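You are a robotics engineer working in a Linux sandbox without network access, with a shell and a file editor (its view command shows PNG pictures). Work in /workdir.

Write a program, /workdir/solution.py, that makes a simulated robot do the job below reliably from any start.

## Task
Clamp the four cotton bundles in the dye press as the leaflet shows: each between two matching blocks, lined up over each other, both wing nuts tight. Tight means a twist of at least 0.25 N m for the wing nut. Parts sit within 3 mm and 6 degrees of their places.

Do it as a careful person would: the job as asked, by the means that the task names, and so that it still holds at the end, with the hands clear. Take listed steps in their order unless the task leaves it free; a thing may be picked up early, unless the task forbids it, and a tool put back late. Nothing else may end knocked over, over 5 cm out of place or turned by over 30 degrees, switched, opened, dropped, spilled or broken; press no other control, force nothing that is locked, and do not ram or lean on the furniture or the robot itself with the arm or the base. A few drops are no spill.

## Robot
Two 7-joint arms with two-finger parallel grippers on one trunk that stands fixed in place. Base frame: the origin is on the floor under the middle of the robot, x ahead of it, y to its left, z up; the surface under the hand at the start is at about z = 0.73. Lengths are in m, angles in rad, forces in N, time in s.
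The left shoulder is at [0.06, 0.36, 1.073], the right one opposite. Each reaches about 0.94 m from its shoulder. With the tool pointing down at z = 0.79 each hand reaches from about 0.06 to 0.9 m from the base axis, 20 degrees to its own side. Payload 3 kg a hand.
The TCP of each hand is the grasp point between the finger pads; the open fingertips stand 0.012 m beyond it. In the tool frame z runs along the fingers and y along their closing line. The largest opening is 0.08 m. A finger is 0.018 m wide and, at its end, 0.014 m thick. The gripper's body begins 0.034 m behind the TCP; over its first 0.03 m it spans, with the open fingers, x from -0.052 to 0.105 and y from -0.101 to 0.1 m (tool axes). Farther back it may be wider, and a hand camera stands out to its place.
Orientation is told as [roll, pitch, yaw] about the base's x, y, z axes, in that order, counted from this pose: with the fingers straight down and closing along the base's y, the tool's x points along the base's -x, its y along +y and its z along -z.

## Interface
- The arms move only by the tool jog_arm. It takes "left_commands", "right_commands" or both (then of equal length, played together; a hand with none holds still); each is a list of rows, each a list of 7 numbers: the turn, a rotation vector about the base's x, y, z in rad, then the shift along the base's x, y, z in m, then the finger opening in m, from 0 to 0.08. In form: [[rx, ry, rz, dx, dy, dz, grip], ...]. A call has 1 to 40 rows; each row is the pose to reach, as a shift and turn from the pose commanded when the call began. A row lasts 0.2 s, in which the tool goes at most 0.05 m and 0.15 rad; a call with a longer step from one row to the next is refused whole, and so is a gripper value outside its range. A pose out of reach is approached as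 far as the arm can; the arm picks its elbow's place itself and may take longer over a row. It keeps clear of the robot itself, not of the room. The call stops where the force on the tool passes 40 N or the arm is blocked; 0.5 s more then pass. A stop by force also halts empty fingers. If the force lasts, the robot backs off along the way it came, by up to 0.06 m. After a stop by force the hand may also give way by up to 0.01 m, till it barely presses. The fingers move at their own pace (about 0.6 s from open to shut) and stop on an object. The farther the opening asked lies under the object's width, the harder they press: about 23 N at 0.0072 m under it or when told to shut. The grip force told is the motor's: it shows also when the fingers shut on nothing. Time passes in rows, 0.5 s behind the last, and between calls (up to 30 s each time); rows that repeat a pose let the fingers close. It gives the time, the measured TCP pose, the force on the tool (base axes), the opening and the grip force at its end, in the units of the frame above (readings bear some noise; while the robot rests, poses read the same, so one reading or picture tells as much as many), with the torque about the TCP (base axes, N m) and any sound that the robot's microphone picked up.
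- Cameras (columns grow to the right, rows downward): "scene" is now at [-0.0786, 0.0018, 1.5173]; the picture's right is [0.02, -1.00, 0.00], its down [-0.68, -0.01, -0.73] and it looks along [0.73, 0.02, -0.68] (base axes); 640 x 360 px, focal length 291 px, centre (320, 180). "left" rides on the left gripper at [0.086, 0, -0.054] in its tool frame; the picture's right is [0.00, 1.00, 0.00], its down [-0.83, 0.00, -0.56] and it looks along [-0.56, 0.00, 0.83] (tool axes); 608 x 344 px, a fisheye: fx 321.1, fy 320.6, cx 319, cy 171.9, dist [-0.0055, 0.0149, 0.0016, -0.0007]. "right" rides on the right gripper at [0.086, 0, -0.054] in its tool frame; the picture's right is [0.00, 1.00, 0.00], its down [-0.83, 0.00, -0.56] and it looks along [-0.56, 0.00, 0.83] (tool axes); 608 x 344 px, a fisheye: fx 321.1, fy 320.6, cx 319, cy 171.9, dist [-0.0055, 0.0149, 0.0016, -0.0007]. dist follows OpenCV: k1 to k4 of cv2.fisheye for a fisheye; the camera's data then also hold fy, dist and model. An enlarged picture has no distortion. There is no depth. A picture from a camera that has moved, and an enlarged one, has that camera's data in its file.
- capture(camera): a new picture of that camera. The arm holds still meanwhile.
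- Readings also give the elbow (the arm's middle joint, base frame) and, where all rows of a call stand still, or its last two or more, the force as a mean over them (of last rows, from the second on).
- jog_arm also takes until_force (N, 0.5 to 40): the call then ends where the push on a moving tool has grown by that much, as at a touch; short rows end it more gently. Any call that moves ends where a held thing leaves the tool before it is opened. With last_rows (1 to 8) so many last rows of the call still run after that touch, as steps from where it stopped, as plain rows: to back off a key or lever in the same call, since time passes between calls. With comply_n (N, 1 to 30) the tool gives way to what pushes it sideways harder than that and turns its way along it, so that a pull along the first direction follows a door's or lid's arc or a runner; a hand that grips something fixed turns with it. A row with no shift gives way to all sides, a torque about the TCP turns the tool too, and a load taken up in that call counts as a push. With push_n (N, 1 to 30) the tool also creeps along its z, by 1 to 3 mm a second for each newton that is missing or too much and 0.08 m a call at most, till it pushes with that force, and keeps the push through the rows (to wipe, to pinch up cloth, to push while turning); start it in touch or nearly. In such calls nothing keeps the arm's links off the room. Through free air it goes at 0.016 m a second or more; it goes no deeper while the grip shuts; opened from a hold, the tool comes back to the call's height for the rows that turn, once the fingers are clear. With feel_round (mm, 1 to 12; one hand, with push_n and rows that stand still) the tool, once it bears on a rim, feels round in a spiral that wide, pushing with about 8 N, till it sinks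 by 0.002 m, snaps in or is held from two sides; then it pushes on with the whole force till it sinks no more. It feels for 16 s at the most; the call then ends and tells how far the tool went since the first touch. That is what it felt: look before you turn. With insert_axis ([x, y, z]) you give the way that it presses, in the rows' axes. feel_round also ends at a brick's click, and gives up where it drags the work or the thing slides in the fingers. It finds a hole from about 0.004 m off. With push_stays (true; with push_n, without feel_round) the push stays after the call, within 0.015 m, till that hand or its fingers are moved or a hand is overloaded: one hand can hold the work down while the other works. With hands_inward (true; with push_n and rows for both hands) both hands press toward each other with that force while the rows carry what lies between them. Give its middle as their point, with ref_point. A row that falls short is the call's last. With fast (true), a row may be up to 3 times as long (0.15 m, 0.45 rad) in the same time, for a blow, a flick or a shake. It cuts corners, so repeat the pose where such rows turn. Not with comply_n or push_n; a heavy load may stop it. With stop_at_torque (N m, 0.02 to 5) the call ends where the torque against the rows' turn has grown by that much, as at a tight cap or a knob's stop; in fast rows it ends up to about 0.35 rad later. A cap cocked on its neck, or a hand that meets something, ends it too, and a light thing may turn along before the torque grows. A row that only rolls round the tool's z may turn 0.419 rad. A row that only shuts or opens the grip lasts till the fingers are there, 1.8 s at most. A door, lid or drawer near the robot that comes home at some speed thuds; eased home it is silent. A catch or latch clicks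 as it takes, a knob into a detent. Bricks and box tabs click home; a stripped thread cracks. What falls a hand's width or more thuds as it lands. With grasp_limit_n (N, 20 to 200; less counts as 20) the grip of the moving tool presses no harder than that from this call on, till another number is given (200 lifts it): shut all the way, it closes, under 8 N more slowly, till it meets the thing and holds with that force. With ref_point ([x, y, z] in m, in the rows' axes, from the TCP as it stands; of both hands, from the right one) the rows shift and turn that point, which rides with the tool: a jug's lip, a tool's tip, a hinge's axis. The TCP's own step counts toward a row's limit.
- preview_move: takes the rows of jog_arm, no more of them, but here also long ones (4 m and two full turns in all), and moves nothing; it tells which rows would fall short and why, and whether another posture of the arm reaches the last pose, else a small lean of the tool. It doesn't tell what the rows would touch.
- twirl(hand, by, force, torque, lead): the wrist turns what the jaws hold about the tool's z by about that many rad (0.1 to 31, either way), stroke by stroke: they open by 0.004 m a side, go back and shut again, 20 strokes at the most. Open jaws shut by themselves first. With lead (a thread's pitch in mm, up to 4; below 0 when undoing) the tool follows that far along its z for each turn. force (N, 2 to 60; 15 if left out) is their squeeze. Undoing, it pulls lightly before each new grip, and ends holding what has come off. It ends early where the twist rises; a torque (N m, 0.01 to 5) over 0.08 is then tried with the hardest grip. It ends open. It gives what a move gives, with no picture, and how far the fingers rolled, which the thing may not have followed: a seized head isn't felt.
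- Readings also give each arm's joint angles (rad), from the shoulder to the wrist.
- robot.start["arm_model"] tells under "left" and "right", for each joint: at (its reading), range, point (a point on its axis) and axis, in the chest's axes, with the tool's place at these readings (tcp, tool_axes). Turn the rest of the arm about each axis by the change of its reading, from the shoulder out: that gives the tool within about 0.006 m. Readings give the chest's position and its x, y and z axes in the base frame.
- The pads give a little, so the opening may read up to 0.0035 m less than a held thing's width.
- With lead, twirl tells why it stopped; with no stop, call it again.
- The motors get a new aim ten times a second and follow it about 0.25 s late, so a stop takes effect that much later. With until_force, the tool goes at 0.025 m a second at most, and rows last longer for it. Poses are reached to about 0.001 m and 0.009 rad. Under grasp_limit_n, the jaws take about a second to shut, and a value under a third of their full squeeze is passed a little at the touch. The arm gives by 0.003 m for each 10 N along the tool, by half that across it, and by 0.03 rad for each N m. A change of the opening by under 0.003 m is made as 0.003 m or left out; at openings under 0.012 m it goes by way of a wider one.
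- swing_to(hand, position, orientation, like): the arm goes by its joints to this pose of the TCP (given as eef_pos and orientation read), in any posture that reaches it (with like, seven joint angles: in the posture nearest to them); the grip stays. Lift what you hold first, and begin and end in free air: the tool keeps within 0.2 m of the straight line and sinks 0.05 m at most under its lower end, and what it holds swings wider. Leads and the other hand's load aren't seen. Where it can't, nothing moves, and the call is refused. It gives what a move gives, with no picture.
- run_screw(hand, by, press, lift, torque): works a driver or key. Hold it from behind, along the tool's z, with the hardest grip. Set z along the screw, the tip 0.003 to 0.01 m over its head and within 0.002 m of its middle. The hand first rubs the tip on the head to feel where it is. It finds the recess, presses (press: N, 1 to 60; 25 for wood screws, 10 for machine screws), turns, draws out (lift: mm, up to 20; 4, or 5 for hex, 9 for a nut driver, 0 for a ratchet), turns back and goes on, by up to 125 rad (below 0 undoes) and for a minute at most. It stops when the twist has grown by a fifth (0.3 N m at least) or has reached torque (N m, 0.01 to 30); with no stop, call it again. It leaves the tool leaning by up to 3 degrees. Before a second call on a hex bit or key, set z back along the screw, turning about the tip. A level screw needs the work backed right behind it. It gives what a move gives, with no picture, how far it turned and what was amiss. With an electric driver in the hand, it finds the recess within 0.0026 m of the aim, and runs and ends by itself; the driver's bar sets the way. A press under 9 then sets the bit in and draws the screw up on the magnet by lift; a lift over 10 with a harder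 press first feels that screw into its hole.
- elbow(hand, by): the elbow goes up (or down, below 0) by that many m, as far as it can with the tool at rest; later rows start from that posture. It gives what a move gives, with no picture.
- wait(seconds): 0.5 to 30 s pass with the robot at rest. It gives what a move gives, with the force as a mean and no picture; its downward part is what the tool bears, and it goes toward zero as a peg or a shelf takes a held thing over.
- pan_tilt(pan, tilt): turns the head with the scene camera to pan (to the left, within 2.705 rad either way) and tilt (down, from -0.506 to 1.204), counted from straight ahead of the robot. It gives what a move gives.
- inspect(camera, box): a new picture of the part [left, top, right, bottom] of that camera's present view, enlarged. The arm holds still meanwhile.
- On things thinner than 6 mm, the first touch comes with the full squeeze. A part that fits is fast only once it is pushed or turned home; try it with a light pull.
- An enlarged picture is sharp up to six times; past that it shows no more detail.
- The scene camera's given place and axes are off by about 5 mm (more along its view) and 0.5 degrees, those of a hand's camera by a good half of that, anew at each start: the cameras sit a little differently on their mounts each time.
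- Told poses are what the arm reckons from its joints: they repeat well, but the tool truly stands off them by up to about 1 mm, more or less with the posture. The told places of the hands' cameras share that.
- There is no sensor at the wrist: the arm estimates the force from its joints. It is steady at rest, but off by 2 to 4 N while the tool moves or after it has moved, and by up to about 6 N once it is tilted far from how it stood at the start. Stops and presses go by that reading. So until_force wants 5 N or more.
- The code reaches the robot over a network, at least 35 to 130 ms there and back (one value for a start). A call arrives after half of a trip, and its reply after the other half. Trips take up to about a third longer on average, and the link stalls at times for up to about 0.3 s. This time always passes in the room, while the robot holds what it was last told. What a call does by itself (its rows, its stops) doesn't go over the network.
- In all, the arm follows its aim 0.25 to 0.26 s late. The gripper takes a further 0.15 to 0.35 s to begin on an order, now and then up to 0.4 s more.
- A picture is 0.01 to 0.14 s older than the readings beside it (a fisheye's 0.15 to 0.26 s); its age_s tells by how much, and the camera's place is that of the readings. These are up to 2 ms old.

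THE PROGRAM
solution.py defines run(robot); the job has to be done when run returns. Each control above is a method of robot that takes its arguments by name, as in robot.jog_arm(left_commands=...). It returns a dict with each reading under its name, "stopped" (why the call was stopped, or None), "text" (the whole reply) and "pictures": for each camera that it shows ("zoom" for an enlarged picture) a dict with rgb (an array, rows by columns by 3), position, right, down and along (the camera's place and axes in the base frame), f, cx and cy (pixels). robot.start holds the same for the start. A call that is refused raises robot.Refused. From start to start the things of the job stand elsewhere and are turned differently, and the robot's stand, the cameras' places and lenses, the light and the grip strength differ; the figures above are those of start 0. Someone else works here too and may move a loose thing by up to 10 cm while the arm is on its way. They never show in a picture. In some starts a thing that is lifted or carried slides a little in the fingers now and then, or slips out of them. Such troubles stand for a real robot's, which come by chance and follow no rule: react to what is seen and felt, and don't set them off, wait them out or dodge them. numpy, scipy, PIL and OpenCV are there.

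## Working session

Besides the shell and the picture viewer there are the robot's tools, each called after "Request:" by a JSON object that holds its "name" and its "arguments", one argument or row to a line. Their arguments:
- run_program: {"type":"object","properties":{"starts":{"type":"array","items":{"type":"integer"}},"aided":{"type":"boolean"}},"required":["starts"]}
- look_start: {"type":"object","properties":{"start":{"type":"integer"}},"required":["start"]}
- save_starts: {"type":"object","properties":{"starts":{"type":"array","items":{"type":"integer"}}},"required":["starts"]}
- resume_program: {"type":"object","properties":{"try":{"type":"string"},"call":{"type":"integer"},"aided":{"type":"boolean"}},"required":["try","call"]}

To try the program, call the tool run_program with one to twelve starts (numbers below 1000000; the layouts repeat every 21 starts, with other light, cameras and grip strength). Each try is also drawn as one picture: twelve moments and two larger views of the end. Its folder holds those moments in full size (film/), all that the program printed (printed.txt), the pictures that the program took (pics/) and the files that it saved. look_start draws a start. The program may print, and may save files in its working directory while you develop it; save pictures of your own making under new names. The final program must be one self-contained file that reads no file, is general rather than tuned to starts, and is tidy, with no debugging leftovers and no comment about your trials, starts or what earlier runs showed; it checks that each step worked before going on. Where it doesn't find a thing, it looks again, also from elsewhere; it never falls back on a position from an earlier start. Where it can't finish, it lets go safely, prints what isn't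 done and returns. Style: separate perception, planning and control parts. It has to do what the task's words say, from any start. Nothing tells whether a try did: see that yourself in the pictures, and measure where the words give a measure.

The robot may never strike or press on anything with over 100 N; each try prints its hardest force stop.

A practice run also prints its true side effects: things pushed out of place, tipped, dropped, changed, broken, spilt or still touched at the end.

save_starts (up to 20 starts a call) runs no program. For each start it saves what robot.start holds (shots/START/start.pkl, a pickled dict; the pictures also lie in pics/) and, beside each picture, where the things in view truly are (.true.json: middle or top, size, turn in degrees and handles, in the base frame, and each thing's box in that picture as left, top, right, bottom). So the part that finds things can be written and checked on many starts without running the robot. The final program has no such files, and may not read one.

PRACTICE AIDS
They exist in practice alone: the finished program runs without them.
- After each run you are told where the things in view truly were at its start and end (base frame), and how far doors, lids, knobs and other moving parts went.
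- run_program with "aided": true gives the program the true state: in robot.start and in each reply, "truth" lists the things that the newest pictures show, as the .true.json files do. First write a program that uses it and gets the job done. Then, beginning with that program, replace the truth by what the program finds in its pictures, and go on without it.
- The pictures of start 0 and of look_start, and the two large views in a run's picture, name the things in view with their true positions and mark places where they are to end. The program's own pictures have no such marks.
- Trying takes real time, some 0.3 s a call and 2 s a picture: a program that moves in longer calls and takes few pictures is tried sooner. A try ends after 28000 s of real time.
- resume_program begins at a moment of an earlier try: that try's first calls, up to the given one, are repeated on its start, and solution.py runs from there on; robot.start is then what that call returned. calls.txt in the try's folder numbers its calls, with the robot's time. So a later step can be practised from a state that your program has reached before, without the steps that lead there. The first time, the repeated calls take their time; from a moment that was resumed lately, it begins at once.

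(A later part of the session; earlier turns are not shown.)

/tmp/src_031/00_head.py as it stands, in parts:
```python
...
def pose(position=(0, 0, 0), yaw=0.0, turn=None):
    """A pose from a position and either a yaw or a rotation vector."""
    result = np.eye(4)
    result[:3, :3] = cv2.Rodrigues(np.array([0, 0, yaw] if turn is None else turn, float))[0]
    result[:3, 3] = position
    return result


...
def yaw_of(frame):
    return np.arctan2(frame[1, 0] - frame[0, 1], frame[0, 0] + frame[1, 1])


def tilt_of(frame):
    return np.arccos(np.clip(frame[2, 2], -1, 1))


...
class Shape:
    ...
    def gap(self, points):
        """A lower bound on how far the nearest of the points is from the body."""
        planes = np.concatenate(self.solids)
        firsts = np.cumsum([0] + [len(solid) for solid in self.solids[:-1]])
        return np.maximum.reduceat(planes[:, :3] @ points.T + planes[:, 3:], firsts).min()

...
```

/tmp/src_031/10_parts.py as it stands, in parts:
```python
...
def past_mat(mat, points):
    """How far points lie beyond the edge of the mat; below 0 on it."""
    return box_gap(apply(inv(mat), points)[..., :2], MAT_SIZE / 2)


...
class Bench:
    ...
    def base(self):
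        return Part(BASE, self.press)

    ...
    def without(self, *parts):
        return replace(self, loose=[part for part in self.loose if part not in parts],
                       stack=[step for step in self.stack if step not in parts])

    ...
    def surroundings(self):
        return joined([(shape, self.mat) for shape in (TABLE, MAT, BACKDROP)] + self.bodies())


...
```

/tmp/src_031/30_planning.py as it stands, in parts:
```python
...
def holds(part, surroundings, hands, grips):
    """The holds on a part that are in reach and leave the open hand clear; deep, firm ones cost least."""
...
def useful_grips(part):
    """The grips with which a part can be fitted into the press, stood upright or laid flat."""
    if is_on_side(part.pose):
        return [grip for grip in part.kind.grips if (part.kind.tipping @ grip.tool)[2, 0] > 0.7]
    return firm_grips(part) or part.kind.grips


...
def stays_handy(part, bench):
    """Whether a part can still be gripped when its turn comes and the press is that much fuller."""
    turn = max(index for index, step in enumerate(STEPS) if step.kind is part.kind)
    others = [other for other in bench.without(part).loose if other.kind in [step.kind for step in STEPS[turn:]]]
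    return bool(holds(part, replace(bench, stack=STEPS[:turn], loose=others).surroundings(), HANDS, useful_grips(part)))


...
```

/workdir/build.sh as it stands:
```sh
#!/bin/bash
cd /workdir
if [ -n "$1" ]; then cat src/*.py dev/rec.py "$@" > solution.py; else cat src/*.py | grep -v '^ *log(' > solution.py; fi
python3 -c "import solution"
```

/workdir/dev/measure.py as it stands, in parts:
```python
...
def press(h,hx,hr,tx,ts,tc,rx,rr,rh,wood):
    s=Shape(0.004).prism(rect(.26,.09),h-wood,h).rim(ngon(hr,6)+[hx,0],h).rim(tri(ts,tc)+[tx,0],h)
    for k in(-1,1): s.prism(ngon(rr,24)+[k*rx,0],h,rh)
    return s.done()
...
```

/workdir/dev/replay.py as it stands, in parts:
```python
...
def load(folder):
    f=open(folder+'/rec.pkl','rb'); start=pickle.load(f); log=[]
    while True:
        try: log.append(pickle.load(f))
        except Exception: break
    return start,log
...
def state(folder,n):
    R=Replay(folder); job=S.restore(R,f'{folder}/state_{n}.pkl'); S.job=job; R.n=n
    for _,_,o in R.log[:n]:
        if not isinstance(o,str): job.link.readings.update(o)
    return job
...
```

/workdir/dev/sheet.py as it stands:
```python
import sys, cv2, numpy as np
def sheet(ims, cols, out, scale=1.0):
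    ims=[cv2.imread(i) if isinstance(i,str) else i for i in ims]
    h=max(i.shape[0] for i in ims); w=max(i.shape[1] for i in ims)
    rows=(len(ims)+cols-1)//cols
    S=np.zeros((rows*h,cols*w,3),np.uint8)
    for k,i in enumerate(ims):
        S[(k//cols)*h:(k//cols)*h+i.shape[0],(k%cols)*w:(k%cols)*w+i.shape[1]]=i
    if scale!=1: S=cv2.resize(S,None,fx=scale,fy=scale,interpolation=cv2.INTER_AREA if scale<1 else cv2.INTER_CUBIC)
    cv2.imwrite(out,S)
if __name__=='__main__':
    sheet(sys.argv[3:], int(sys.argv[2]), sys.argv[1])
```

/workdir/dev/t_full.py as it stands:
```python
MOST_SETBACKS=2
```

```bash
cd /workdir && cat src/50_job.py
```

```text
# ======================================================================================
# The job
# ======================================================================================

NUDGES = [(0, 0, 0), (0, 0, 0), (0.0012, 0, 0), (-0.0012, 0, 0), (0, 0.0012, 0), (0, -0.0012, 0)]
THREAD_PUSH = 8.0
TIGHT = 0.40  # as read, N m: well over the twist asked, under what would turn the press on the mat
MOST_SETBACKS, MOST_ACTIONS = 8, 30  # for one step of the leaflet


class Worker:
    """The robot at the bench: it moves its hands about and keeps track of where things are."""

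    def __init__(self, robot):
        self.link = Link(robot)
        self.eyes = Eyes(self.link)
        self.arms = {hand: Arm(self.link, hand) for hand in HANDS}
        self.bench = Bench()

    def travel(self, hand, tool, opening=None):
        """Bring a hand to the pose over whatever is in the way, with the other one parked."""
        arm = self.arms[hand]
        for other in self.arms.values():
            if other is not arm or (arm.elbow_is_aside and not arm.load):
                other.park()
        arm.opening = arm.opening if opening is None else opening
        arm.move(*route(hand, arm.aim, tool, max(arm.width, arm.opening), arm.load, self.bench.surroundings()))
        arm.steady()
        return arm

    def clear_hands(self):
        """Put back what is held, let go and park both arms."""
        self.link.come_to_rest()
        for arm in self.arms.values():
            if arm.load and arm.width > 0.003:
                with suppress(Trouble):
                    self.travel(arm.hand, raised(arm.load.taken_at, HOVER))
                    arm.feel(raised(arm.load.taken_at, 0.001))
            arm.load = None
            if arm.opening == 0 and arm.width > 0.003:
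                arm.grip(arm.width + SPARE_OPENING + 0.003)
        for arm in self.arms.values():
            arm.park()

    def take_stock(self):
        self.clear_hands()
        if self.eyes.are_calibrated:
            self.review_press()
        else:
            self.get_bearings()
        self.seek_missing()

    def get_bearings(self):
        """Find the mat and the press, and calibrate all cameras on them."""
        sights = [self.eyes.sight_mat()]
        self.bench = Bench(sights[0].place)
        self.seek_missing()
        press = self.bench.press
        if press is None:
            raise Trouble("the press isn't in view")
        for hand in HANDS:
            for turn in (1.2, -0.4):
                self.travel(hand, lookout(hand, press[:3, 3], turn), MAX_OPENING)
                sights.append(self.eyes.sight(hand, BASE.shape, press))
            sights.append(self.eyes.sight_pads(hand))
        self.clear_hands()
        self.bench = Bench(*self.eyes.calibrate(sights + [self.eyes.sight("scene", BASE.shape, press)]))

    def review_press(self):
        """Measure anew where the press stands and whether its uppermost parts are in place."""
        bench = self.bench
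        hand = min(HANDS, key=lambda hand: norm((self.arms[hand].aim - bench.press)[:3, 3]))
        self.travel(hand, lookout(hand, bench.press[:3, 3], -0.4, height=0.38), MAX_OPENING)
        bench.press = find_press(self.eyes.look_at(hand, bench.press_body, margin=0.08), bench)
        view = self.eyes.look_at(hand, bench.press_body)
        bench.press = follow_press(view, bench)
        check_tops(view, bench, slack=0.0005)

    def seek_missing(self):
        """Survey the bench with the scene camera, then with the hands' cameras while something is missing."""
        bench, had_press = self.bench, self.bench.press is not None
        self.clear_hands()
        self.eyes.survey("scene", bench)
        for turn, hand, aside in product((0, 1.4, 2.6), HANDS[::-1], (0.06, 0.33)):
            if not (bench.missing if had_press else bench.press is None):
                return
            log("missing", [kind.name for kind in bench.missing])
            self.travel(hand, lookout(hand, apply(bench.mat, (0.04 * (turn - 1.4), aside * SIDE[hand], 0)), turn), MAX_OPENING)
            self.eyes.survey(hand, bench)
            if bench.missing and had_press and turn and aside < 0.1:
                view = self.eyes.look_at(hand, bench.press_body)
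                for stray in filter(None, (find_stray(view, kind, bench) for kind in bench.missing)):
                    bench.add(stray)


class Mover(Worker):
    """Picks parts up and moves them, and the press, about the bench."""

    def take(self, transfer):
        hold, kind, bench = transfer.take, transfer.part.kind, self.bench
        lift = clearing_height(transfer.part, bench.press)
        arm = self.travel(hold.hand, raised(hold.tool, max(lift, viewing_height(kind))), hold.opening)
        bench.loose.remove(transfer.part)
        part = Part(kind, hold.pose)
        part.pose = find_again(self.eyes.look_at(arm.hand, part.body), part, bench.bodies())
        tool = unrolled(part.pose) @ hold.grip.tool
        arm.move(tool @ pose((0, 0, -kind.height - 0.003)))
        arm.feel(tool, creep=0)
        if norm((arm.tool - tool)[:3, 3]) > 0.003:
            raise Trouble(f"the fingers met something beside the {kind.name}")
        arm.seize(hold.grip.width, kind.name)
        view = self.eyes.look_at(arm.hand, part.body)
        part.pose = find_again(view, part, bench.bodies()[:1], 0.003)
        seeming = find_again(view, part, bench.bodies()[:1], 0.001, [UNSURE])
        arm.load = Load(kind, inv(view.tool) @ part.pose, inv(view.tool) @ seeming, tool)
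        arm.move(raised(arm.aim, lift), step=0.02)
        return arm

    def relocate(self, transfer):
        put, kind = transfer.put, transfer.part.kind
        arm = self.take(transfer)
        self.travel(arm.hand, raised(put.tool, HOVER))
        follow_load(self.eyes.look_at_load(arm), arm.load)
        sag = Part(kind, put.pose).bottom - Part(kind, put.tool @ arm.load.pose).bottom
        arm.move(raised(put.tool, sag + 0.02))
        arm.feel(raised(put.tool, sag))
        arm.release(put.opening, viewing_height(kind))
        part = Part(kind, settled(put.pose, self.bench.mat))
        view = self.eyes.look_at(arm.hand, part.body, margin=0.025)
        part.pose = find_again(view, part, self.bench.bodies(), 0.02, yaws=(0, -0.45, 0.45) if kind is NUT else (0,))
        self.bench.loose.append(part)

    def drag(self, drag):
        part, others = drag.part, self.bench.without(drag.part).bodies()
        arm = self.travel(drag.hand, raised(drag.tool, viewing_height(part.kind)), 0)
        self.bench.loose.remove(part)
        seen = find_again(self.eyes.look_at(arm.hand, part.body), part, others)
        if norm((seen - part.pose)[:3, 3]) < 0.004:
            arm.move(raised(drag.tool, 0.005))
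            arm.move(raised(drag.tool, -0.003), step=0.003)
            log("pressing", arm.force, (arm.tool - arm.aim)[:3, 3] * 1000)
            arm.move(pose(drag.way) @ arm.aim, step=0.008)
            log("dragged", arm.force, (arm.tool - arm.aim)[:3, 3] * 1000)
            arm.move(raised(arm.aim, viewing_height(part.kind)))
            part = Part(part.kind, settled(pose(drag.way) @ seen, self.bench.mat))
            view = self.eyes.look_at(arm.hand, part.body, margin=0.025)
            seen = find_again(view, part, others, 0.02, yaws=np.arange(-6, 7) * 0.04)
        self.bench.loose.append(Part(part.kind, seen))

    def walk(self, walk):
        for stride in walk.strides:
            plan = stride.tool_path(self.bench.press)
            if plan is None:
                break
            hand, path = plan
            arm = self.travel(hand, raised(path[0], 0.06), 0.04)
            arm.move(path[0], step=0.02)
            arm.seize(2 * ROD_RADIUS, "rod")
            arm.move(raised(path[0], 0.01), step=0.004)
            log("lifted", arm.force, (arm.tool - arm.aim)[:3, 3] * 1000)
            arm.move(*[raised(frame, 0.01) for frame in path], step=0.01, turn_step=0.05)
            log("swung", arm.force, (arm.tool - arm.aim)[:3, 3] * 1000)
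            arm.move(path[-1], step=0.004)
            arm.release(0.04, 0.06)
            self.bench.press = stride.poses(self.bench.press)[-1]
            self.review_press()
        self.seek_missing()


class Fitter(Mover):
    """Fits the parts into the press."""

    def mount(self, transfer, slack):
        step, bench, hand = transfer.step, self.bench, transfer.take.hand
        place = inv(bench.press) @ transfer.put.pose
        if step.kind in PLANKS:  # once it is held, it hides the press from the hand's camera
            self.travel(hand, raised(transfer.put.tool, entry_height(step) + 0.06), MAX_OPENING)
            bench.press = follow_press(self.eyes.look_at(hand, bench.press_body), bench)
        arm = self.take(transfer)
        insert = self.start_nut if step.kind is NUT else self.lower
        if not any(insert(arm, step, self.line_up(arm, step, place) @ pose(nudge) @ place) for nudge in NUDGES):
            raise Trouble(f"the {step.kind.name} doesn't go into its place")
        arm.release(transfer.put.opening, viewing_height(step.kind))
        bench.stack.append(step)
        if step.kind is NUT:
            self.see_nut(arm, step)
            return
        view = self.eyes.look_at(hand, *(bench.placed(top).body for top in bench.tops), margin=0.02)
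        check_tops(view, bench, slack)
        if step not in bench.stack and step.kind in bench.missing:
            raise Trouble(f"the {step.kind.name} didn't stay in its place")

    def line_up(self, arm, step, place):
        """Bring the load over its place in the press; gives the pose of the press as it shows from there."""
        bench, load = self.bench, arm.load
        lift = clearing_height(bench.placed(step), bench.press)
        self.travel(arm.hand, load.tool_for(bench.press @ place, lift))
        view = self.eyes.look_at_load(arm, bench.press_body)
        follow_load(view, load)
        held = Part(load.kind, view.tool @ load.pose)
        if step.kind in PLANKS:  # only the scene camera shows well where its holes are along the press
            view, hand = self.eyes.look_at("scene", bench.press_body, held.body), (hand_shape(arm.width), arm.aim)
            seen = inv(follow_press(view, bench, hiders=[held.body, hand])) @ find_again(view, held, [hand], 0.005)
            return bench.press @ pose(((inv(bench.press) @ held.pose - seen)[0, 3], 0, 0))
        bench.press = follow_press(view, bench, hiders=[held.body])
        if landmark_of(step) is None:
            return bench.press
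        arm.move(load.tool_for(bench.press @ place, min(lift, entry_height(step) + 0.012)))
        view = self.eyes.look_at_load(arm, (load.kind.shape, raised(bench.press @ place, entry_height(step) - 0.01)))
        follow_load(view, load)
        return follow_press(view, bench, landmark_of(step), [(load.kind.shape, view.tool @ load.pose)])

    def height_over(self, arm, goal):
        return (arm.tool @ arm.load.pose - goal)[2, 3]

    def lower(self, arm, step, goal):
        """Lower the load to the goal; gives whether it got there."""
        load = arm.load
        arm.move(load.tool_for(goal, entry_height(step) + 0.003))
        if step.kind in PLANKS:  # a rod's tip would tilt it in the fingers before any force is felt
            touched = arm.feel(load.tool_for(goal, entry_height(step) - 0.008), creep=0.011)
            if follow_load(self.eyes.look_at_load(arm), load) or touched:
                return False
        touched = arm.feel(load.tool_for(goal, -0.0008), creep=0.009)
        log("lowered", touched, self.height_over(arm, goal), arm.force)
        if self.height_over(arm, goal) > 0.002:
            follow_load(self.eyes.look_at_load(arm), load)
        return self.height_over(arm, goal) < 0.0025

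    def start_nut(self, arm, step, seat):
        """Set the held nut on its rod and turn it under a push; gives whether it went on."""
        tip = raised(seat, entry_height(step))
        axis = tip[:3, 3]
        arm.move(arm.load.tool_for(tip, 0.004))
        arm.move(swung(arm.aim, axis, middle_yaw(arm.hand, axis) + 2.6 - yaw_and_lean(arm.hand, arm.aim)[0]))
        arm.feel(raised(arm.aim, -0.012), force=5, creep=0.012)
        log("nut set", self.height_over(arm, tip), arm.force)
        for _ in range(2):
            arm.turn(-2.6, axis, THREAD_PUSH)
        log("nut turned", self.height_over(arm, tip), arm.force, arm.torque)
        if self.height_over(arm, tip) > -0.0035:
            follow_load(self.eyes.look_at_load(arm), arm.load)
        if self.height_over(arm, tip) < -0.0035:
            return True
        for _ in range(2):
            arm.turn(2.6, axis)
        return False

    def see_nut(self, arm, step):
        """The pose of the nut of that step; one that has come off is missing from then on."""
        seat = self.bench.placed(step)
        nut = find_nut(self.eyes.look_at(arm.hand, seat.body, margin=0.015), seat.pose)
        if nut is None:
            self.bench.stack.remove(step)
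            raise Trouble("the wing nut isn't on its rod")
        return levelled(nut)

    def visit_nut(self, step):
        """Bring the open fingers around a nut; gives the arm and the nut's pose."""
        bench = self.bench
        axis = bench.placed(step).pose[:3, 3]
        hand = nearer_hand(axis)
        arm = self.travel(hand, tool_pose(axis + UP * 0.06, bearing(hand, axis)), 0.05)
        bench.press = follow_press(self.eyes.look_at(hand, bench.press_body), bench)
        nut = self.see_nut(arm, step)
        arm.move(raised(stroke_start(hand, nut), 0.03))
        return arm, nut

    def stroke(self, arm, nut, angles, push=0.0):
        """Grip the nut's hub and turn it clockwise by the angles in turn, till it is tight; then let go.

        Gives its new pose and the last twist.
        """
        start = stroke_start(arm.hand, nut)
        arm.move(pose((start - arm.aim)[:3, 3]) @ arm.aim)
        back = yaw_and_lean(arm.hand, start)[0] - yaw_and_lean(arm.hand, arm.aim)[0]
        for share in ((), (1,), (0.5, 0.5))[int(np.ceil(abs(back) / 3.15 - 0.001))]:
            arm.turn(share * back)
        arm.seize(2 * HUB_RADIUS, NUT.name)
        for angle in angles:
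            arm.turn(-angle, push=push)
            nut = moved(nut, (0, 0, -THREAD_PITCH * angle / (2 * np.pi), 0, 0, -angle))
            log("twist", "%.2f %.2f" % (angle, arm.torque), (arm.tool - arm.aim)[:3, 3] * 1000)
            if arm.torque > TIGHT:
                break
        nut, twist = moved(nut, np.r_[0.4 * (arm.tool - arm.aim)[:2, 3], 0, 0, 0, 0]), arm.torque
        arm.grip(0.05)
        arm.steady()
        return nut, twist

    def run_down(self, step):
        """Spin a nut down to just over its washer, pushing it on while it doesn't follow the thread."""
        arm, nut = self.visit_nut(step)
        push = 0.0
        for _ in range(8):
            count = int((nut[2, 3] - self.bench.placed(step).pose[2, 3] - 0.0012) / (THREAD_PITCH / 2))
            before, twist = nut[2, 3], 0
            for _ in range(min(4, count)):
                if twist < TIGHT / 2:
                    nut, twist = self.stroke(arm, nut, [np.pi], push)
            if count < 1 or twist >= TIGHT / 2:
                arm.move(raised(arm.aim, HOVER))
                return
            seen = self.see_nut(arm, step)
            nut = pose((*nut[:2, 3], seen[2, 3]), yaw_of(seen))
            push = THREAD_PUSH * (count > 2 and before - nut[2, 3] < 0.0008)
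        raise Trouble("the wing nut doesn't run down its thread")

    def twist_home(self, step):
        """Turn a nut in small steps by half a turn at most; gives whether it is tight then."""
        arm, nut = self.visit_nut(step)

        def small_steps():
            turned = 0
            while turned < 2.9:
                angle = 0.3 if turned and arm.torque < TIGHT / 2 else 0.12
                turned += angle
                yield angle

        twist = self.stroke(arm, nut, small_steps())[1]
        arm.move(raised(arm.aim, HOVER))
        return twist > TIGHT

    def tighten(self):
        """Run both nuts down, then tighten them in turn till each is still tight after the other."""
        nuts = [step for step in STEPS if step.kind is NUT][::-1]
        for step in nuts:
            self.run_down(step)
        in_a_row = 0
        for step in nuts[::-1] * 10:
            in_a_row = in_a_row + 1 if self.twist_home(step) else 0
            if in_a_row == 4:
                return
        raise Trouble("the wing nuts don't get tight")


def work(fitter):
    """Work through the leaflet; after a trouble, look again and go on. Gives whether the job is done."""
    setbacks, actions, mounts = Counter(), Counter(), Counter()
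    is_sure = False
    while True:
        stage = len(fitter.bench.stack)
        actions[stage] += 1
        if setbacks[stage] > MOST_SETBACKS or actions[stage] > MOST_ACTIONS:
            return False
        try:
            if not is_sure:
                fitter.take_stock()
                is_sure = True
            log("STATE", fitter)
            if not fitter.bench.to_do:
                fitter.tighten()
                return True
            action = next_action(fitter.bench)
            log("ACTION", action)
            if action is None:
                raise Trouble(f"no way to get the {fitter.bench.to_do[0].kind.name} to its place")
            if isinstance(action, Walk):
                fitter.walk(action)
            elif isinstance(action, Drag):
                fitter.drag(action)
            elif action.step is None:
                fitter.relocate(action)
            else:
                fitter.mount(action, slack=0.0004 * mounts[action.step])
                mounts[action.step] += 1
        except Trouble as trouble:
            print(f"Looking again: {trouble}")
            log("TROUBLE", trouble)
            setbacks[stage] += 1
            is_sure = False


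def run(robot):
    fitter = Fitter(robot)
    try:
        is_done = work(fitter)
    finally:
        with suppress(Trouble):
            fitter.clear_hands()
    left = [step.kind.name for step in fitter.bench.to_do] + ["tightening the wing nuts"]
    print("Done: the bundles are clamped and both wing nuts are tight." if is_done else f"Not done: {', '.join(left)}.")
```

```bash
cd /workdir && cat dev/rec.py dev/replay.py dev/ed.py dev/plan_sim.py
```

```text
# ---- dev: recorder
import pickle, time, traceback, gzip
FROM=None; STOP=lambda job:False; job=None
class Halt(BaseException): pass
class Rec:
    def __init__(s, robot):
        s.r=robot; s.start=robot.start; s.Refused=robot.Refused; s.n=0; s.f=open('rec.pkl','wb'); pickle.dump(dict(robot.start),s.f); s.truth=robot.start.get('truth')
    def __getattr__(s,name):
        def f(**kw):
            s.n+=1
            try: r=getattr(s.r,name)(**kw)
            except s.Refused as e:
                pickle.dump((name,kw,str(e)),s.f); raise
            o=dict(r)
            o['pictures']={c:{**p,'rgb':cv2.imencode('.png',p['rgb'],[cv2.IMWRITE_PNG_COMPRESSION,1])[1]} for c,p in r['pictures'].items()}
            pickle.dump((name,kw,o),s.f); s.f.flush()
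            if r.get('truth'): s.truth=r['truth']
            x=[l for l in r.get('text','').split('\n') if 'sound' in l.lower() or 'heard' in l.lower()]
            if r.get('stopped') or x: log('stop',str(r.get('stopped'))[:160],*x)
            return r
        return f
def main(robot):
    global job
    job=restore(robot,FROM) if FROM else Fitter(robot)
    try: print('RESULT',work(job),len(job.bench.stack))
    except Halt: print('halted at',len(job.bench.stack))
    else: job.clear_hands()
LOGF=None
def run(robot):
    global LOGF
    LOGF=open('log.txt','w')
    try: main(Rec(robot))
    except Exception: print(traceback.format_exc()[-900:]); raise SystemExit(1)
    finally: print('cpu %d'%time.process_time())
def _f(v):
    if isinstance(v,(float,np.floating)): return '%.1f'%(v*1000) if abs(v)<0.05 else '%.2f'%v
    if isinstance(v,np.ndarray): return '['+' '.join('%.1f'%x for x in v.ravel())+']'
    P=lambda T:'(%.3f %.3f %.3f y%d t%d)'%(*T[:3,3],np.degrees(yaw_of(T)),np.degrees(tilt_of(T)))
    if isinstance(v,Transfer): return f"{'MOUNT %d'%STEPS.index(v.step) if v.step else 'MOVE'} {v.part.kind.name} {v.take.hand} g{v.part.kind.grips.index(v.take.grip)} {P(v.take.pose)}->{P(v.put.pose)}"
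    if isinstance(v,Drag): return f'DRAG {v.part.kind.name} {v.hand} {P(v.tool@DOWN)} {_f(v.way*1000)}'
    if isinstance(v,Walk): return f'WALK {P(v.goal)} '+' '.join('%d:%.3f,%.2f,%.3f'%(s.end,s.first_pull,s.yaw,s.last_pull) for s in v.strides)
    return str(v)[:200]
def log(*a):
    if a[0]=='STATE':
        save(a[1])
        if STOP(a[1]): raise Halt()
        return
    if len(a)==3 and isinstance(a[1],Fit):
        f,e=a[1],a[2]; a=(a[0],'%.2f/%d'%(f.support,f.shown),(f.pose-e)[:3,3]*1000,np.degrees(turn_of(f.pose@inv(e))))
    print('%d'%(job.link.robot.n if job else 0),' '.join(_f(v) for v in a),file=LOGF,flush=True)
def dump_state(job):
    b=job.bench; P=lambda ps:[(p.kind.name,p.pose) for p in ps]
    return dict(mat=b.mat,press=b.press,stack=[STEPS.index(s) for s in b.stack],loose=P(b.loose),offs=job.link.offsets,corr=job.eyes.corrections,mounts=job.eyes.mounts,
        lenses={c:{**l,'rgb':np.zeros(l['rgb'].shape,np.uint8)} for c,l in job.eyes.lenses.items()},
        arms={h:(a.aim,a.opening) for h,a in job.arms.items()})
KINDS=BLOCKS+(BOARD,BAR,BUNDLE,WASHER,NUT)
def save(job):
    pickle.dump(dump_state(job),gzip.open('state_%d.pkl'%job.link.robot.n,'wb'))
def restore(robot,path):
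    d=pickle.load(gzip.open(path,'rb')); K={k.name:k for k in KINDS}; P=lambda ps:[Part(K[n],T) for n,T in ps]
    robot.start=dict(robot.start); robot.start['pictures']=d['lenses']
    job=Fitter(robot); job.bench=Bench(d['mat'],d['press'],[STEPS[i] for i in d['stack']],P(d['loose']))
    job.eyes.corrections,job.eyes.mounts,job.link.offsets=d['corr'],d['mounts'],d['offs']; job.eyes.are_calibrated=True
    for h,(aim,op) in d['arms'].items():
        a=job.arms[h]; a.aim,a.opening=aim,op
        if norm((a.aim-a.tool)[:3,3])>0.0015: a.aim=a.tool
    return job
"""offline replay of a recorded run: R=Replay('runs/009_start4'); S.main(R)"""
import sys, pickle, cv2, numpy as np
sys.path.insert(0,'/workdir'); sys.path.insert(0,'/workdir/dev')
import solution as S
from sheet import sheet
class End(BaseException): pass
def load(folder):
    f=open(folder+'/rec.pkl','rb'); start=pickle.load(f); log=[]
    while True:
        try: log.append(pickle.load(f))
        except Exception: break
    return start,log
def decode(o):
    o=dict(o); o['pictures']={c:{**p,'rgb':cv2.imdecode(p['rgb'],1)} for c,p in o['pictures'].items()}; return o
class Replay:
    class Refused(Exception): pass
    def __init__(s,folder,stop=None,strict=False):
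        s.start,s.log=load(folder); s.n=0; s.stop=stop; s.strict=strict; s.truth=s.start.get('truth')
    def __getattr__(s,name):
        def f(**kw):
            if s.n>=len(s.log) or s.n==s.stop: raise End('end of log')
            n,k,o=s.log[s.n]
            if n!=name or k.get('camera')!=kw.get('camera'): raise End(f'diverged at {s.n+1}: {name} vs {n}')
            if 'box' in k and np.abs(np.array(k['box'])-kw['box']).max()>12: print('box differs at',s.n+1,k['box'],kw['box'])
            s.n+=1
            if isinstance(o,str): raise s.Refused(o)
            if o.get('truth'): s.truth=o['truth']
            return decode(o)
        return f
def draw(view,bodies,hiders=(),scale=1,colour=(255,0,255),img=None,label=None):
    if img is None:
        img=np.ascontiguousarray(np.clip(view.rgb,0,255).astype(np.uint8)[:,:,::-1])
        if scale!=1: img=cv2.resize(img,None,fx=scale,fy=scale,interpolation=cv2.INTER_CUBIC)
    for shape,T in bodies:
        _,px,_=view.outline(shape,T,hiders)
        for u in px: cv2.circle(img,tuple(np.round(((u+.5)*scale-.5)*16).astype(int).tolist()),12,colour,-1,cv2.LINE_AA,4)
    if label: cv2.putText(img,label,(4,16),0,0.55,(0,255,255),1,cv2.LINE_AA)
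    return img
CALLS=[]
def spy():
    """record every locate() call: (view, shape, guesses, fit, hiders)"""
    orig,oref,depth=S.locate,S.refine,[0]
    def note(e):
        CALLS.append(e)
        if getattr(S,'job',None): MARKS.setdefault(S.job.link.robot.n,[]).append(e)
    def locate(view,shape,guesses,span,*a,**k):
        depth[0]+=1; fit=orig(view,shape,guesses,span,*a,**k); depth[0]-=1
        note((view,shape,guesses,fit,k.get('hiders',a[1] if len(a)>1 else ()))); return fit
    def refine(view,shape,start,reach,*a,**k):
        fit=oref(view,shape,start,reach,*a,**k)
        if not depth[0]: note((view,shape,[start],fit,k.get('hiders',a[1] if len(a)>1 else ())))
        return fit
    S.locate=locate; S.refine=refine
def lenient():
    """replay with changed code: the aim follows the recorded tool pose"""
    of=S.Arm.follow
    def follow(s,poses,**k):
        r=of(s,poses,**k); s.aim=s.tool
        return None if r and 'fell short of its aim' in r else r
    S.Arm.follow=follow
def state(folder,n):
    R=Replay(folder); job=S.restore(R,f'{folder}/state_{n}.pkl'); S.job=job; R.n=n
    for _,_,o in R.log[:n]:
        if not isinstance(o,str): job.link.readings.update(o)
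    return job
np.set_printoptions(precision=4,suppress=True,linewidth=200)
MARKS={}
def rerun(folder,stop=None,quiet=False):
    """replay a run with the present code; MARKS[n] lists the locate calls made after call n"""
    lenient(); spy(); S.save=lambda j:None; R=Replay(folder,stop)
    if quiet: S.log=lambda *a:None
    try: S.main(R)
    except BaseException as e: print('END',repr(e),R.n)
    return R
def show(ns,cols=3,scale=0.7):
    ims=[]
    for n in ns:
        im=None
        for (v,sh,g,f,h),c in zip(MARKS[n],((255,0,255),(0,255,255),(255,255,0),(0,0,255))): im=draw(v,[(sh,f.pose)],h,img=im,colour=c,label=str(n))
        ims.append(im)
    sheet(ims,cols,'/tmp/s.png',scale)
def sub(s,a,b):
    assert a in s,a
    return s.replace(a,b)
class F:
    def __init__(s,n):
        import glob
        s.p=glob.glob('/workdir/src/%s*'%n)[0] if '/' not in n else n
    def __enter__(s): s.s=open(s.p).read(); return s
    def __call__(s,a,b):
        assert s.s.count(a)==1,(s.s.count(a),a); s.s=s.s.replace(a,b)
    def span(s,a,b,new):
        i=s.s.index(a); j=s.s.index(b,i) if b else len(s.s); s.s=s.s[:i]+new+s.s[j:]
    def __exit__(s,e,*a):
        if e is None: open(s.p,'w').write(s.s)
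import sys,json,time,numpy as np,cv2
sys.path.insert(0,'/workdir'); sys.path.insert(0,'/workdir/dev')
from solution import *
from sheet import sheet
np.set_printoptions(precision=3,suppress=True,linewidth=200)
K={k.name:k for k in BLOCKS+(BOARD,BAR,BUNDLE)}
def truth(i):
    th={}
    for c in ('scene','left','right'):
        for t in json.load(open(f'/workdir/shots/{i}/pics/000_{c}.true.json'))['things']: th[(t['name'],tuple(t['centre']))]=t
    return list(th.values())
def layout(i,seed=0):
    rng=np.random.default_rng(i*100+seed)
    th=truth(i if i<10 else int(rng.integers(10)))
    P=lambda t:pose((*t['centre'][:2],MAT_Z),np.radians(t['yaw']))
    loose=[Part(K[t['name']],P(t)) for t in th if t['name'] in K]
    press=P(th[0]); a,b=loose[0].pose,loose[1].pose
    mat=pose((a+b)[:3,3]/2,yaw_of(a)+np.pi/2)@pose((-0.095,0,0))
    if i>=10:
        T=pose((rng.uniform(0.63,0.855),rng.uniform(-0.06,0.06),MAT_Z),rng.uniform(-.03,.03))@inv(mat)
        mat,press=T@mat,T@press
        for p in loose: p.pose=T@p.pose
    bench=Bench(mat,press,[],loose)
    for k in (WASHER,WASHER,NUT,NUT):
        while True:
            p=Part(k,mat@pose((rng.uniform(-0.17,-0.03) if k is WASHER else rng.uniform(-0.13,-0.09),rng.uniform(-0.16,0.14 if k is WASHER else 0.03),0),rng.uniform(-3.14,3.14))@(NUT.lying if k is NUT and rng.random()<0.6 else EYE))
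            if min(o.gap(p.footprint) for o in [bench.base,*bench.loose])>0.003 and p.gap(bench.base.footprint)>0: break
        bench.loose.append(p)
    return bench
def draw(bench,extra=(),label=''):
    im=np.full((300,520,3),255,np.uint8); c=bench.mat[:2,3]
    px=lambda o:np.c_[260-(o[:,1]-c[1])*520,150-(o[:,0]-c[0])*520].round().astype(np.int32)
    cv2.polylines(im,[px(apply(bench.mat,with_z(rectangle(*MAT_SIZE),0)))],True,(0,150,0))
    for o in extra: cv2.polylines(im,[px(o)],True,(255,200,200))
    for p in [bench.base,*bench.loose]: cv2.polylines(im,[px(p.footprint)],True,(0,0,200) if p.kind in(NUT,WASHER) else (0,0,0))
    cv2.putText(im,label,(4,16),0,0.5,(0,0,0)); return im
def simulate(i,seed=0,ims=None):
    b=layout(i,seed); out=[]; T=[]; p0=b.press.copy()
    if ims is not None: ims.append(draw(b,label=str(i)))
    for n in range(70):
        if not b.to_do: break
        t=time.time(); a=next_action(b); T.append(time.time()-t)
        if a is None: out.append('STUCK '+b.to_do[0].kind.name); break
        if isinstance(a,Walk):
            for s in a.strides: b.press=s.poses(b.press)[-1]
            out.append('WALK(%.3f,%.3f,%d)'%(*b.press[:2,3],np.degrees(yaw_of(b.press))))
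            if ims is not None: ims.append(draw(b,a.swept,'walk'))
        elif isinstance(a,Drag): a.part.pose=pose(a.way)@a.part.pose; out.append('DRAG-%s%d'%(a.part.kind.name[:3],norm(a.way)*1000))
        elif a.step: b.loose.remove(a.part); b.stack.append(a.step); out.append(a.take.hand[0].upper())
        else:
            a.part.pose=settled(a.put.pose,b.mat); out.append('(%s:%s%s)'%(a.take.hand[0],a.part.kind.name[:3],'' if a.take.grip.is_firm else '*'))
    if ims is not None and b.to_do: ims.append(draw(b,label='stuck'))
    print(i,p0[:2,3],'%d'%np.degrees(yaw_of(p0)),'n',len(out),'t %.0f/%.0f'%(max(T),sum(T)),' '.join(out),flush=True)
    return b
if __name__=='__main__':
    ims=[]
    for i in eval(sys.argv[1]): simulate(i,0,ims)
    sheet(ims,4,'/tmp/s.png')
```

```bash
cd /workdir && ./build.sh dev/t_full.py && tail -40 runs/031_start5/log.txt && python3 - <<'E'
import sys; sys.path.insert(0,'dev')
from replay import *
st,log=load('runs/031_start5')
for n in range(540,min(len(log),558)):
    name,kw,o=log[n]
    if isinstance(o,str): print(n+1,name,o); continue
    k=[k for k in kw if 'commands' in k]
    print(n+1,name,k and (k[0][0],len(kw[k[0]]),np.array(kw[k[0]][-1])),'pos',o['left_eef_pos'],o['left_orientation'],'F',o['left_contact_force'],o['left_ft_torque'],o['left_grip_width'],'J',o['left_joint angles'],o['stopped'])
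E
```

```text
462 ACTION MOUNT 17 wing nut right g0 (0.533 -0.159 0.739 y11 t0)->(0.673 -0.150 0.883 y0 t0)
465 seen 0.93/154 [-0.3 0.2 0.0] [-0.0 0.0 0.7]
468 width -2.0
470 seen 0.90/113 [-0.3 0.1 0.0] [0.0 -0.0 -0.7]
470 seen 0.90/113 [-0.1 0.1 0.1] [0.3 0.1 0.0]
474 held 0.97/115 [0.5 -0.2 -0.3] [-0.1 -0.0 0.7]
474 press 0.99/191 [0.2 0.3 -0.1] [-0.0 -0.0 0.1]
477 held 0.99/102 [0.1 -0.1 -0.1] [-0.5 0.0 0.6]
477 press 0.98/56 [0.1 0.0 0.1] [-0.0 0.0 0.0]
481 stop stopped in row 13 (right hand): the force on the tool changed by as much as was asked; the commanded pose now lies on the row's line, as far along as the tool g
481 nut set -5.5 [0.1 0.0 0.1]
485 nut turned -6.6 [0.4 0.9 0.5] -30.0
489 nut 0.97/154 [-0.4 0.1 5.5] [0.2 0.2 27.9]
492 press 0.94/259 [-0.1 -0.1 -0.2] [0.0 -0.0 -0.0]
493 nut 0.99/159 [0.1 -0.2 5.7] [-0.4 -0.1 26.9]
496 width -2.0
497 twist 3.14 0.01 [0.1 0.6 -0.5]
501 width -2.0
502 twist 3.14 -0.09 [-0.1 0.5 -0.1]
506 width -2.0
507 twist 3.14 -0.15 [-0.0 -0.2 0.3]
511 width -2.0
512 twist 3.14 0.01 [-0.1 -0.4 -0.1]
515 nut 0.93/145 [-0.2 0.1 3.3] [-0.2 0.1 26.7]
518 width -2.0
519 twist 3.14 0.05 [-0.4 -0.1 -0.3]
523 width -2.0
524 twist 3.14 0.01 [-0.3 0.4 -0.1]
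528 width -2.0
529 twist 3.14 -0.04 [-0.4 -0.2 -0.1]
532 nut 0.97/145 [-1.0 0.0 1.6] [-0.2 0.0 27.0]
538 press 0.79/281 [-0.1 0.1 -0.0] [-0.0 -0.0 -0.1]
539 nut 0.99/168 [-0.0 0.0 8.5] [0.3 0.3 28.1]
542 width -2.0
543 twist 3.14 0.10 [-0.1 -0.4 0.0]
547 width -1.9
548 twist 3.14 0.25 [0.1 -0.0 0.1]
550 TROUBLE the arm fell short of its aim
552 TROUBLE the arm fell short of its aim
554 TROUBLE the arm fell short of its aim
541 jog_arm ('l', 2, array([ 0.  ,  0.  , -0.  ,  0.  ,  0.  , -0.03,  0.05])) pos [0.6719, 0.0655, 0.9061] [0.0, -0.003, -1.47] F [0.2, 0.5, 0.0] [-0.18, -0.14, 0.03] 0.05 J [-0.054, 0.674, 0.599, 1.663, -0.445, 0.942, -0.763] None
542 jog_arm ('l', 1, array([0., 0., 0., 0., 0., 0., 0.])) pos [0.6719, 0.0656, 0.9061] [0.0, -0.003, -1.47] F [0.2, 0.7, 0.0] [-0.2, -0.13, 0.04] 0.015 J [-0.054, 0.674, 0.599, 1.665, -0.445, 0.942, -0.763] None
543 jog_arm ('l', 10, array([ 0.    ,  0.    , -3.1416,  0.    ,  0.    ,  0.    ,  0.    ])) pos [0.6716, 0.0652, 0.9059] [0.0, 0.0, 1.669] F [-0.1, -0.6, -0.3] [-0.32, 0.29, 0.1] 0.015 J [-0.415, 1.021, 1.161, 1.613, -0.995, 1.201, -3.646] None
544 jog_arm ('l', 1, array([0.  , 0.  , 0.  , 0.  , 0.  , 0.  , 0.05])) pos [0.672, 0.0658, 0.9062] [0.0, 0.0, 1.669] F [1.1, 1.7, -0.3] [-0.31, 0.31, 0.05] 0.05 J [-0.417, 1.019, 1.159, 1.613, -0.993, 1.201, -3.648] None
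545 jog_arm ('l', 2, array([ 0.    ,  0.    , -0.    , -0.0001, -0.0002, -0.0007,  0.05  ])) pos [0.6719, 0.0658, 0.905] [0.0, 0.0, 1.669] F [0.9, 1.6, -0.1] [-0.3, 0.32, 0.09] 0.05 J [-0.415, 1.021, 1.157, 1.613, -0.993, 1.199, -3.648] None
546 jog_arm ('l', 10, array([ 0.    ,  0.    , -3.1414, -0.    ,  0.    ,  0.    ,  0.05  ])) pos [0.6714, 0.0654, 0.9053] [0.003, -0.006, 1.569] F [0.7, 1.6, 0.7] [-0.38, 0.1, 0.23] 0.05 J [-0.506, 1.457, 1.56, 1.58, -1.457, 1.566, -3.641] None
547 jog_arm ('l', 1, array([0., 0., 0., 0., 0., 0., 0.])) pos [0.6718, 0.0654, 0.9054] [0.003, -0.006, 1.571] F [0.4, 1.8, 0.8] [-0.37, 0.04, 0.24] 0.0151 J [-0.504, 1.457, 1.56, 1.58, -1.457, 1.566, -3.641] None
548 jog_arm ('l', 10, array([ 0.    ,  0.    , -3.1416,  0.    ,  0.    ,  0.    ,  0.    ])) pos [0.6718, 0.0654, 0.9054] [0.003, -0.006, 1.571] F [0.5, 1.8, 0.7] [-0.38, 0.04, 0.25] 0.0151 J [-0.504, 1.457, 1.56, 1.58, -1.457, 1.566, -3.639] None
549 jog_arm ('l', 1, array([0.  , 0.  , 0.  , 0.  , 0.  , 0.  , 0.05])) pos [0.6718, 0.0654, 0.9054] [0.003, -0.006, 1.571] F [0.6, 1.7, 0.8] [-0.38, 0.06, 0.23] 0.0501 J [-0.504, 1.457, 1.56, 1.58, -1.457, 1.566, -3.639] None
550 jog_arm ('l', 2, array([0.  , 0.  , 0.  , 0.  , 0.  , 0.04, 0.05])) pos [0.6718, 0.0658, 0.9449] [0.002, -0.006, 1.571] F [0.5, 2.0, 1.3] [-0.38, 0.01, 0.29] 0.0501 J [-0.496, 1.503, 1.682, 1.56, -1.503, 1.688, -3.641] None
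551 wait [] pos [0.6718, 0.066, 0.945] [0.002, -0.006, 1.571] F [0.5, 2.0, 1.3] [-0.39, 0.01, 0.3] 0.0501 J [-0.496, 1.501, 1.682, 1.56, -1.503, 1.689, -3.641] None
552 jog_arm ('l', 16, array([-0.006 ,  0.0042, -1.871 , -0.2722,  0.4938,  0.0339,  0.05  ])) pos [0.6706, 0.0665, 0.9455] [0.002, -0.005, 1.562] F [1.0, 1.9, 0.8] [-0.51, 0.08, 0.18] 0.0501 J [-0.489, 1.567, 1.74, 1.566, -1.569, 1.747, -3.646] None
553 wait [] pos [0.6706, 0.0664, 0.9457] [0.002, -0.005, 1.562] F [0.9, 1.8, 0.9] [-0.5, 0.07, 0.19] 0.0501 J [-0.489, 1.567, 1.74, 1.564, -1.569, 1.747, -3.644] None
554 jog_arm ('l', 16, array([-0.0053,  0.0033, -1.862 , -0.271 ,  0.4931,  0.0333,  0.05  ])) pos [0.6696, 0.0675, 0.9457] [0.002, -0.005, 1.562] F [0.8, 2.1, 1.2] [-0.45, -0.01, 0.21] 0.0501 J [-0.494, 1.567, 1.74, 1.571, -1.567, 1.745, -3.643] None
555 wait [] pos [0.6697, 0.0674, 0.9458] [0.002, -0.005, 1.562] F [0.9, 2.0, 1.2] [-0.45, -0.01, 0.21] 0.0501 J [-0.494, 1.567, 1.74, 1.571, -1.567, 1.745, -3.643] None
556 jog_arm ('l', 16, array([-0.0053,  0.0033, -1.862 , -0.27  ,  0.4921,  0.0331,  0.05  ])) pos [0.6689, 0.0687, 0.9459] [0.002, -0.005, 1.562] F [0.8, 2.3, 1.2] [-0.43, -0.06, 0.2] 0.0501 J [-0.499, 1.566, 1.74, 1.578, -1.566, 1.745, -3.641] None
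```

```bash
cd /workdir && tail -42 runs/031_start8/log.txt; ls runs/031_start8 | tr '\n' ' '
```

```text
406 seen 1.00/88 [0.7 0.3 -0.0] [0.0 -0.0 -0.0]
409 width -0.8
411 seen 1.00/62 [-0.2 0.1 0.0] [0.0 -0.0 -0.0]
411 seen 1.00/62 [0.1 0.0 0.1] [0.0 -0.1 -0.0]
415 held 0.90/62 [-0.8 -0.0 -0.4] [0.5 0.4 0.0]
415 press 0.65/225 [1.0 0.1 -0.2] [-0.0 0.0 -0.0]
418 held 1.00/62 [0.1 -0.0 0.1] [0.1 0.1 0.0]
418 press 1.00/33 [-0.1 0.3 0.0] [-0.0 -0.0 -0.0]
420 lowered False -0.2 [0.6 -1.2 2.0]
424 top 1.00/254 [0.3 1.3 0.0] [0.1 -0.4 -0.2]
424 ACTION MOVE wing nut left g7 (0.611 -0.043 0.747 y-60 t89)->(0.604 -0.049 0.752 y149 t32)
429 seen 0.98/161 [-0.3 0.2 0.0] [-13.9 -8.8 1.0]
432 width -2.2
434 seen 0.96/147 [0.3 0.3 0.0] [-0.3 -0.5 0.3]
434 seen 0.97/148 [-1.3 -0.9 0.9] [-0.5 -0.6 -0.8]
438 held 0.97/147 [0.1 -0.0 -0.5] [0.2 -0.8 -0.2]
444 seen 0.97/158 [-1.5 -1.3 0.0] [0.0 -0.0 11.7]
444 ACTION MOUNT 16 wing nut left g1 (0.602 -0.050 0.739 y-18 t0)->(0.717 0.071 0.883 y-29 t0)
447 seen 0.97/154 [-0.3 0.6 0.0] [0.0 -0.0 0.7]
450 width -1.7
452 seen 0.99/110 [0.1 -0.1 0.0] [-0.0 -0.0 0.3]
452 seen 0.99/110 [-0.5 0.0 0.4] [0.4 -0.5 0.3]
456 held 0.90/112 [0.5 -0.0 -0.3] [-0.5 0.3 -0.6]
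456 press 1.00/238 [-0.6 0.0 0.4] [-0.0 -0.0 0.0]
459 held 0.96/99 [-0.3 0.1 0.1] [-0.2 0.7 -0.5]
459 press 1.00/56 [-0.4 0.3 -0.2] [-0.0 -0.0 -0.0]
462 stop stopped in row 11 (left hand): the force on the tool changed by as much as was asked; the commanded pose now lies on the row's line, as far along as the tool go
462 nut set -4.5 [1.4 2.0 -1.0]
466 nut turned -6.0 [-0.1 1.6 -0.7] 10.0
470 nut 0.99/154 [-0.4 -0.7 7.5] [-0.2 0.4 29.6]
470 ACTION None
470 TROUBLE no way to get the wing nut to its place
476 whole press 0.81/1259 [0.8 0.4 -0.4] [0.0 -0.0 0.1]
477 press 0.97/238 [-0.6 -0.3 -0.1] [0.0 -0.0 0.0]
477 top 0.96/302 [0.5 0.8 -0.0] [0.1 0.0 0.1]
480 ACTION None
480 TROUBLE no way to get the wing nut to its place
483 whole press 0.80/1259 [0.1 0.5 0.1] [0.0 -0.0 0.0]
484 press 0.97/238 [-0.4 -0.4 -0.2] [-0.0 -0.0 0.0]
484 top 0.95/303 [0.5 0.8 -0.0] [0.1 0.1 0.0]
487 ACTION None
487 TROUBLE no way to get the wing nut to its place
calls.txt film film.png log.txt pics printed.txt rec.pkl solution.py state_103.pkl state_123.pkl state_142.pkl state_162.pkl state_180.pkl state_205.pkl state_228.pkl state_251.pkl state_271.pkl state_290.pkl state_310.pkl state_328.pkl state_353.pkl state_378.pkl state_39.pkl state_401.pkl state_424.pkl state_444.pkl state_470.pkl state_480.pkl state_487.pkl state_57.pkl state_80.pkl 
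```

```bash
cd /workdir && grep -n "twist\|nut " runs/031_start0/log.txt | awk '{$1=$1};1' | cut -d: -f2- | tr '\n' ';' | fold -w 4000; echo; cat runs/031_start0/printed.txt | tail; python3 - <<'E'
import sys; sys.path.insert(0,'dev')
from replay import *
job=state('runs/031_start8',470); b=job.bench
print(b.press[:3,3],S.yaw_of(b.press),b.mat[:3,3],[(p.kind.name,p.pose[:3,3],S.tilt_of(p.pose),S.past_mat(b.mat,p.middle),p.pose[:3,2]) for p in b.loose])
p=b.loose[0]
print([(h.hand,p.kind.grips.index(h.grip),h.cost) for h in S.holds(p,b.without(p).surroundings(),S.HANDS,p.kind.grips)])
print([p.kind.grips.index(g) for g in S.useful_grips(p)])
print(S.stays_handy(p,b), p.gap(b.base.footprint))
E
```

```text
36 scene wing nut 0.92/161 [632.1 -96.9 739.0] [0.0 -0.0 89.1];36 scene wing nut 0.94/154 [633.7 -16.8 739.0] [-0.0 -0.0 89.2];72 ACTION MOVE wing nut right g0 (0.632 -0.097 0.739 y89 t0)->(0.592 -0.098 0.739 y29 t0);90 ACTION MOVE wing nut right g0 (0.634 -0.017 0.739 y89 t0)->(0.611 -0.404 0.739 y90 t0);494 ACTION MOUNT 16 wing nut left g0 (0.592 -0.098 0.739 y30 t0)->(0.723 0.091 0.883 y32 t0);515 nut set -4.6 [0.1 0.1 0.7];519 nut turned -5.6 [-0.4 -1.3 -1.4] -10.0;523 nut 0.97/155 [0.2 0.0 8.0] [-0.0 -0.4 73.5];523 ACTION MOUNT 17 wing nut right g0 (0.611 -0.404 0.739 y90 t0)->(0.734 -0.125 0.883 y92 t0);544 nut set -6.6 [0.3 1.7 0.6];548 nut turned -7.8 [1.5 0.8 -0.1] 0.05;552 nut 0.99/156 [0.0 0.1 6.1] [-0.4 -0.0 24.9];556 nut 0.97/158 [-0.0 -0.2 6.0] [-0.3 -0.2 25.2];560 twist 3.14 0.10 [0.2 0.7 -0.3];565 twist 3.14 0.00 [0.2 0.2 -0.5];570 twist 3.14 -0.03 [-0.5 0.1 -0.6];575 twist 3.14 -0.07 [-0.2 -0.4 -0.5];578 nut 0.95/146 [-0.6 0.1 3.3] [-0.1 0.7 25.6];582 twist 3.14 0.06 [-0.1 0.1 -1.0];587 twist 3.14 -0.05 [-0.1 0.2 -0.3];592 twist 3.14 0.06 [-0.0 0.1 -0.4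];595 nut 0.98/146 [-0.4 0.1 1.5] [-0.1 0.5 25.7];602 nut 0.97/159 [0.1 0.3 8.2] [0.4 -0.3 73.8];606 twist 3.14 -0.02 [0.7 -0.2 -0.2];611 twist 3.14 0.06 [-0.2 -0.1 0.1];616 twist 3.14 -0.03 [-0.3 0.0 -0.3];621 twist 3.14 -0.07 [-0.3 0.3 -0.0];624 nut 0.99/147 [0.3 0.2 5.6] [0.7 0.3 74.5];628 twist 3.14 -0.08 [-0.1 -0.1 -0.3];633 twist 3.14 -0.14 [0.2 0.0 -0.5];638 twist 3.14 0.02 [0.1 0.0 -0.2];643 twist 3.14 -0.02 [-0.2 0.3 -0.5];646 nut 0.99/147 [0.3 0.2 3.3] [0.7 0.1 74.6];650 twist 3.14 -0.07 [-0.2 0.1 -0.1];655 twist 3.14 -0.11 [-0.0 -0.1 -0.1];660 twist 3.14 -0.07 [0.4 -0.1 0.1];663 nut 0.97/147 [0.3 0.3 1.2] [0.5 -0.1 75.5];671 nut 0.89/160 [0.0 0.0 1.1] [-0.0 0.0 74.7];675 twist 0.12 0.07 [0.2 -0.1 -0.3];676 twist 0.30 -0.02 [0.2 -0.1 -0.3];677 twist 0.30 -0.10 [0.2 -0.2 -0.4];678 twist 0.30 -0.19 [0.1 -0.2 -0.4];679 twist 0.30 0.02 [0.1 -0.2 -0.5];680 twist 0.30 -0.18 [0.1 -0.2 -0.5];681 twist 0.30 -0.01 [0.0 -0.2 -0.5];682 twist 0.30 -0.06 [0.0 -0.2 -0.6];683 twist 0.30 -0.09 [0.0 -0.1 -0.6];684 twist 0.30 -0.04 [0.0 -0.1 -0.7];685 twist 0.30 -0.07 [0.0 -0.1 -0.7];694 nut 0.97/158 [-0.1 -0.0 1.7] [-0.0 -0.4 25.1];698 twist 0.12 -0.07 [0.2 -0.0 -0.3];699 twist 0.30 -0.07 [0.1 -0.0 -0.4];700 twist 0.30 -0.06 [0.0 0.1 -0.4];701 twist 0.30 0.00 [-0.1 0.1 -0.5];702 twist 0.30 -0.08 [-0.1 0.2 -0.5];703 twist 0.30 -0.05 [-0.2 0.3 -0.6];704 twist 0.30 -0.04 [-0.1 0.4 -0.6];705 twist 0.30 -0.11 [-0.1 0.5 -0.7];706 twist 0.30 0.12 [-0.2 0.5 -0.7];707 twist 0.30 0.09 [-0.2 0.5 -0.8];708 twist 0.30 0.03 [-0.1 0.4 -0.8];716 nut 0.89/160 [-0.0 0.0 0.6] [-0.0 0.1 75.7];720 twist 0.12 -0.12 [0.3 0.3 -0.1];721 twist 0.30 0.20 [0.5 0.1 -0.1];722 twist 0.12 0.30 [0.5 0.1 -0.2];723 twist 0.12 0.45 [0.5 0.1 -0.2];731 nut 0.99/160 [-0.1 -0.1 1.1] [0.0 -0.4 27.8];735 twist 0.12 0.19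 [0.1 0.1 0.3];736 twist 0.30 0.05 [0.1 0.1 0.2];737 twist 0.30 0.23 [0.1 0.2 0.2];738 twist 0.12 0.15 [0.1 0.2 0.2];739 twist 0.30 0.21 [0.2 0.1 0.1];740 twist 0.12 0.11 [0.1 0.1 0.1];741 twist 0.30 0.20 [0.1 0.0 0.1];742 twist 0.12 0.22 [0.1 0.0 -0.0];743 twist 0.12 0.13 [0.1 0.0 -0.0];744 twist 0.30 0.40 [0.1 -0.1 -0.0];745 twist 0.12 0.34 [0.1 -0.1 -0.0];746 twist 0.12 0.39 [-0.0 -0.1 -0.1];747 twist 0.12 0.32 [-0.0 -0.1 -0.1];748 twist 0.12 0.44 [-0.0 -0.1 -0.1];756 nut 0.97/160 [0.0 0.0 0.8] [-0.3 -0.9 50.8];760 twist 0.12 0.06 [0.2 0.6 -0.3];761 twist 0.30 0.88 [-0.0 0.4 -0.3];769 nut 0.97/169 [-0.0 -0.1 0.6] [0.1 -0.3 72.8];773 twist 0.12 0.20 [0.1 -0.4 -0.5];774 twist 0.12 0.45 [-0.0 -0.2 -0.5];
RESULT True 18
cpu 64
[ 0.7171 -0.0366  0.7394] -1.5614578719147736 [ 0.6816 -0.037   0.739 ] [('wing nut', array([ 0.6085, -0.1666,  0.7468]), np.float64(1.581396475003243), np.float64(-0.09516826935678685), array([-0.9676, -0.2522, -0.0106]))]
[]
[7]
False 0.06314402660909224
```

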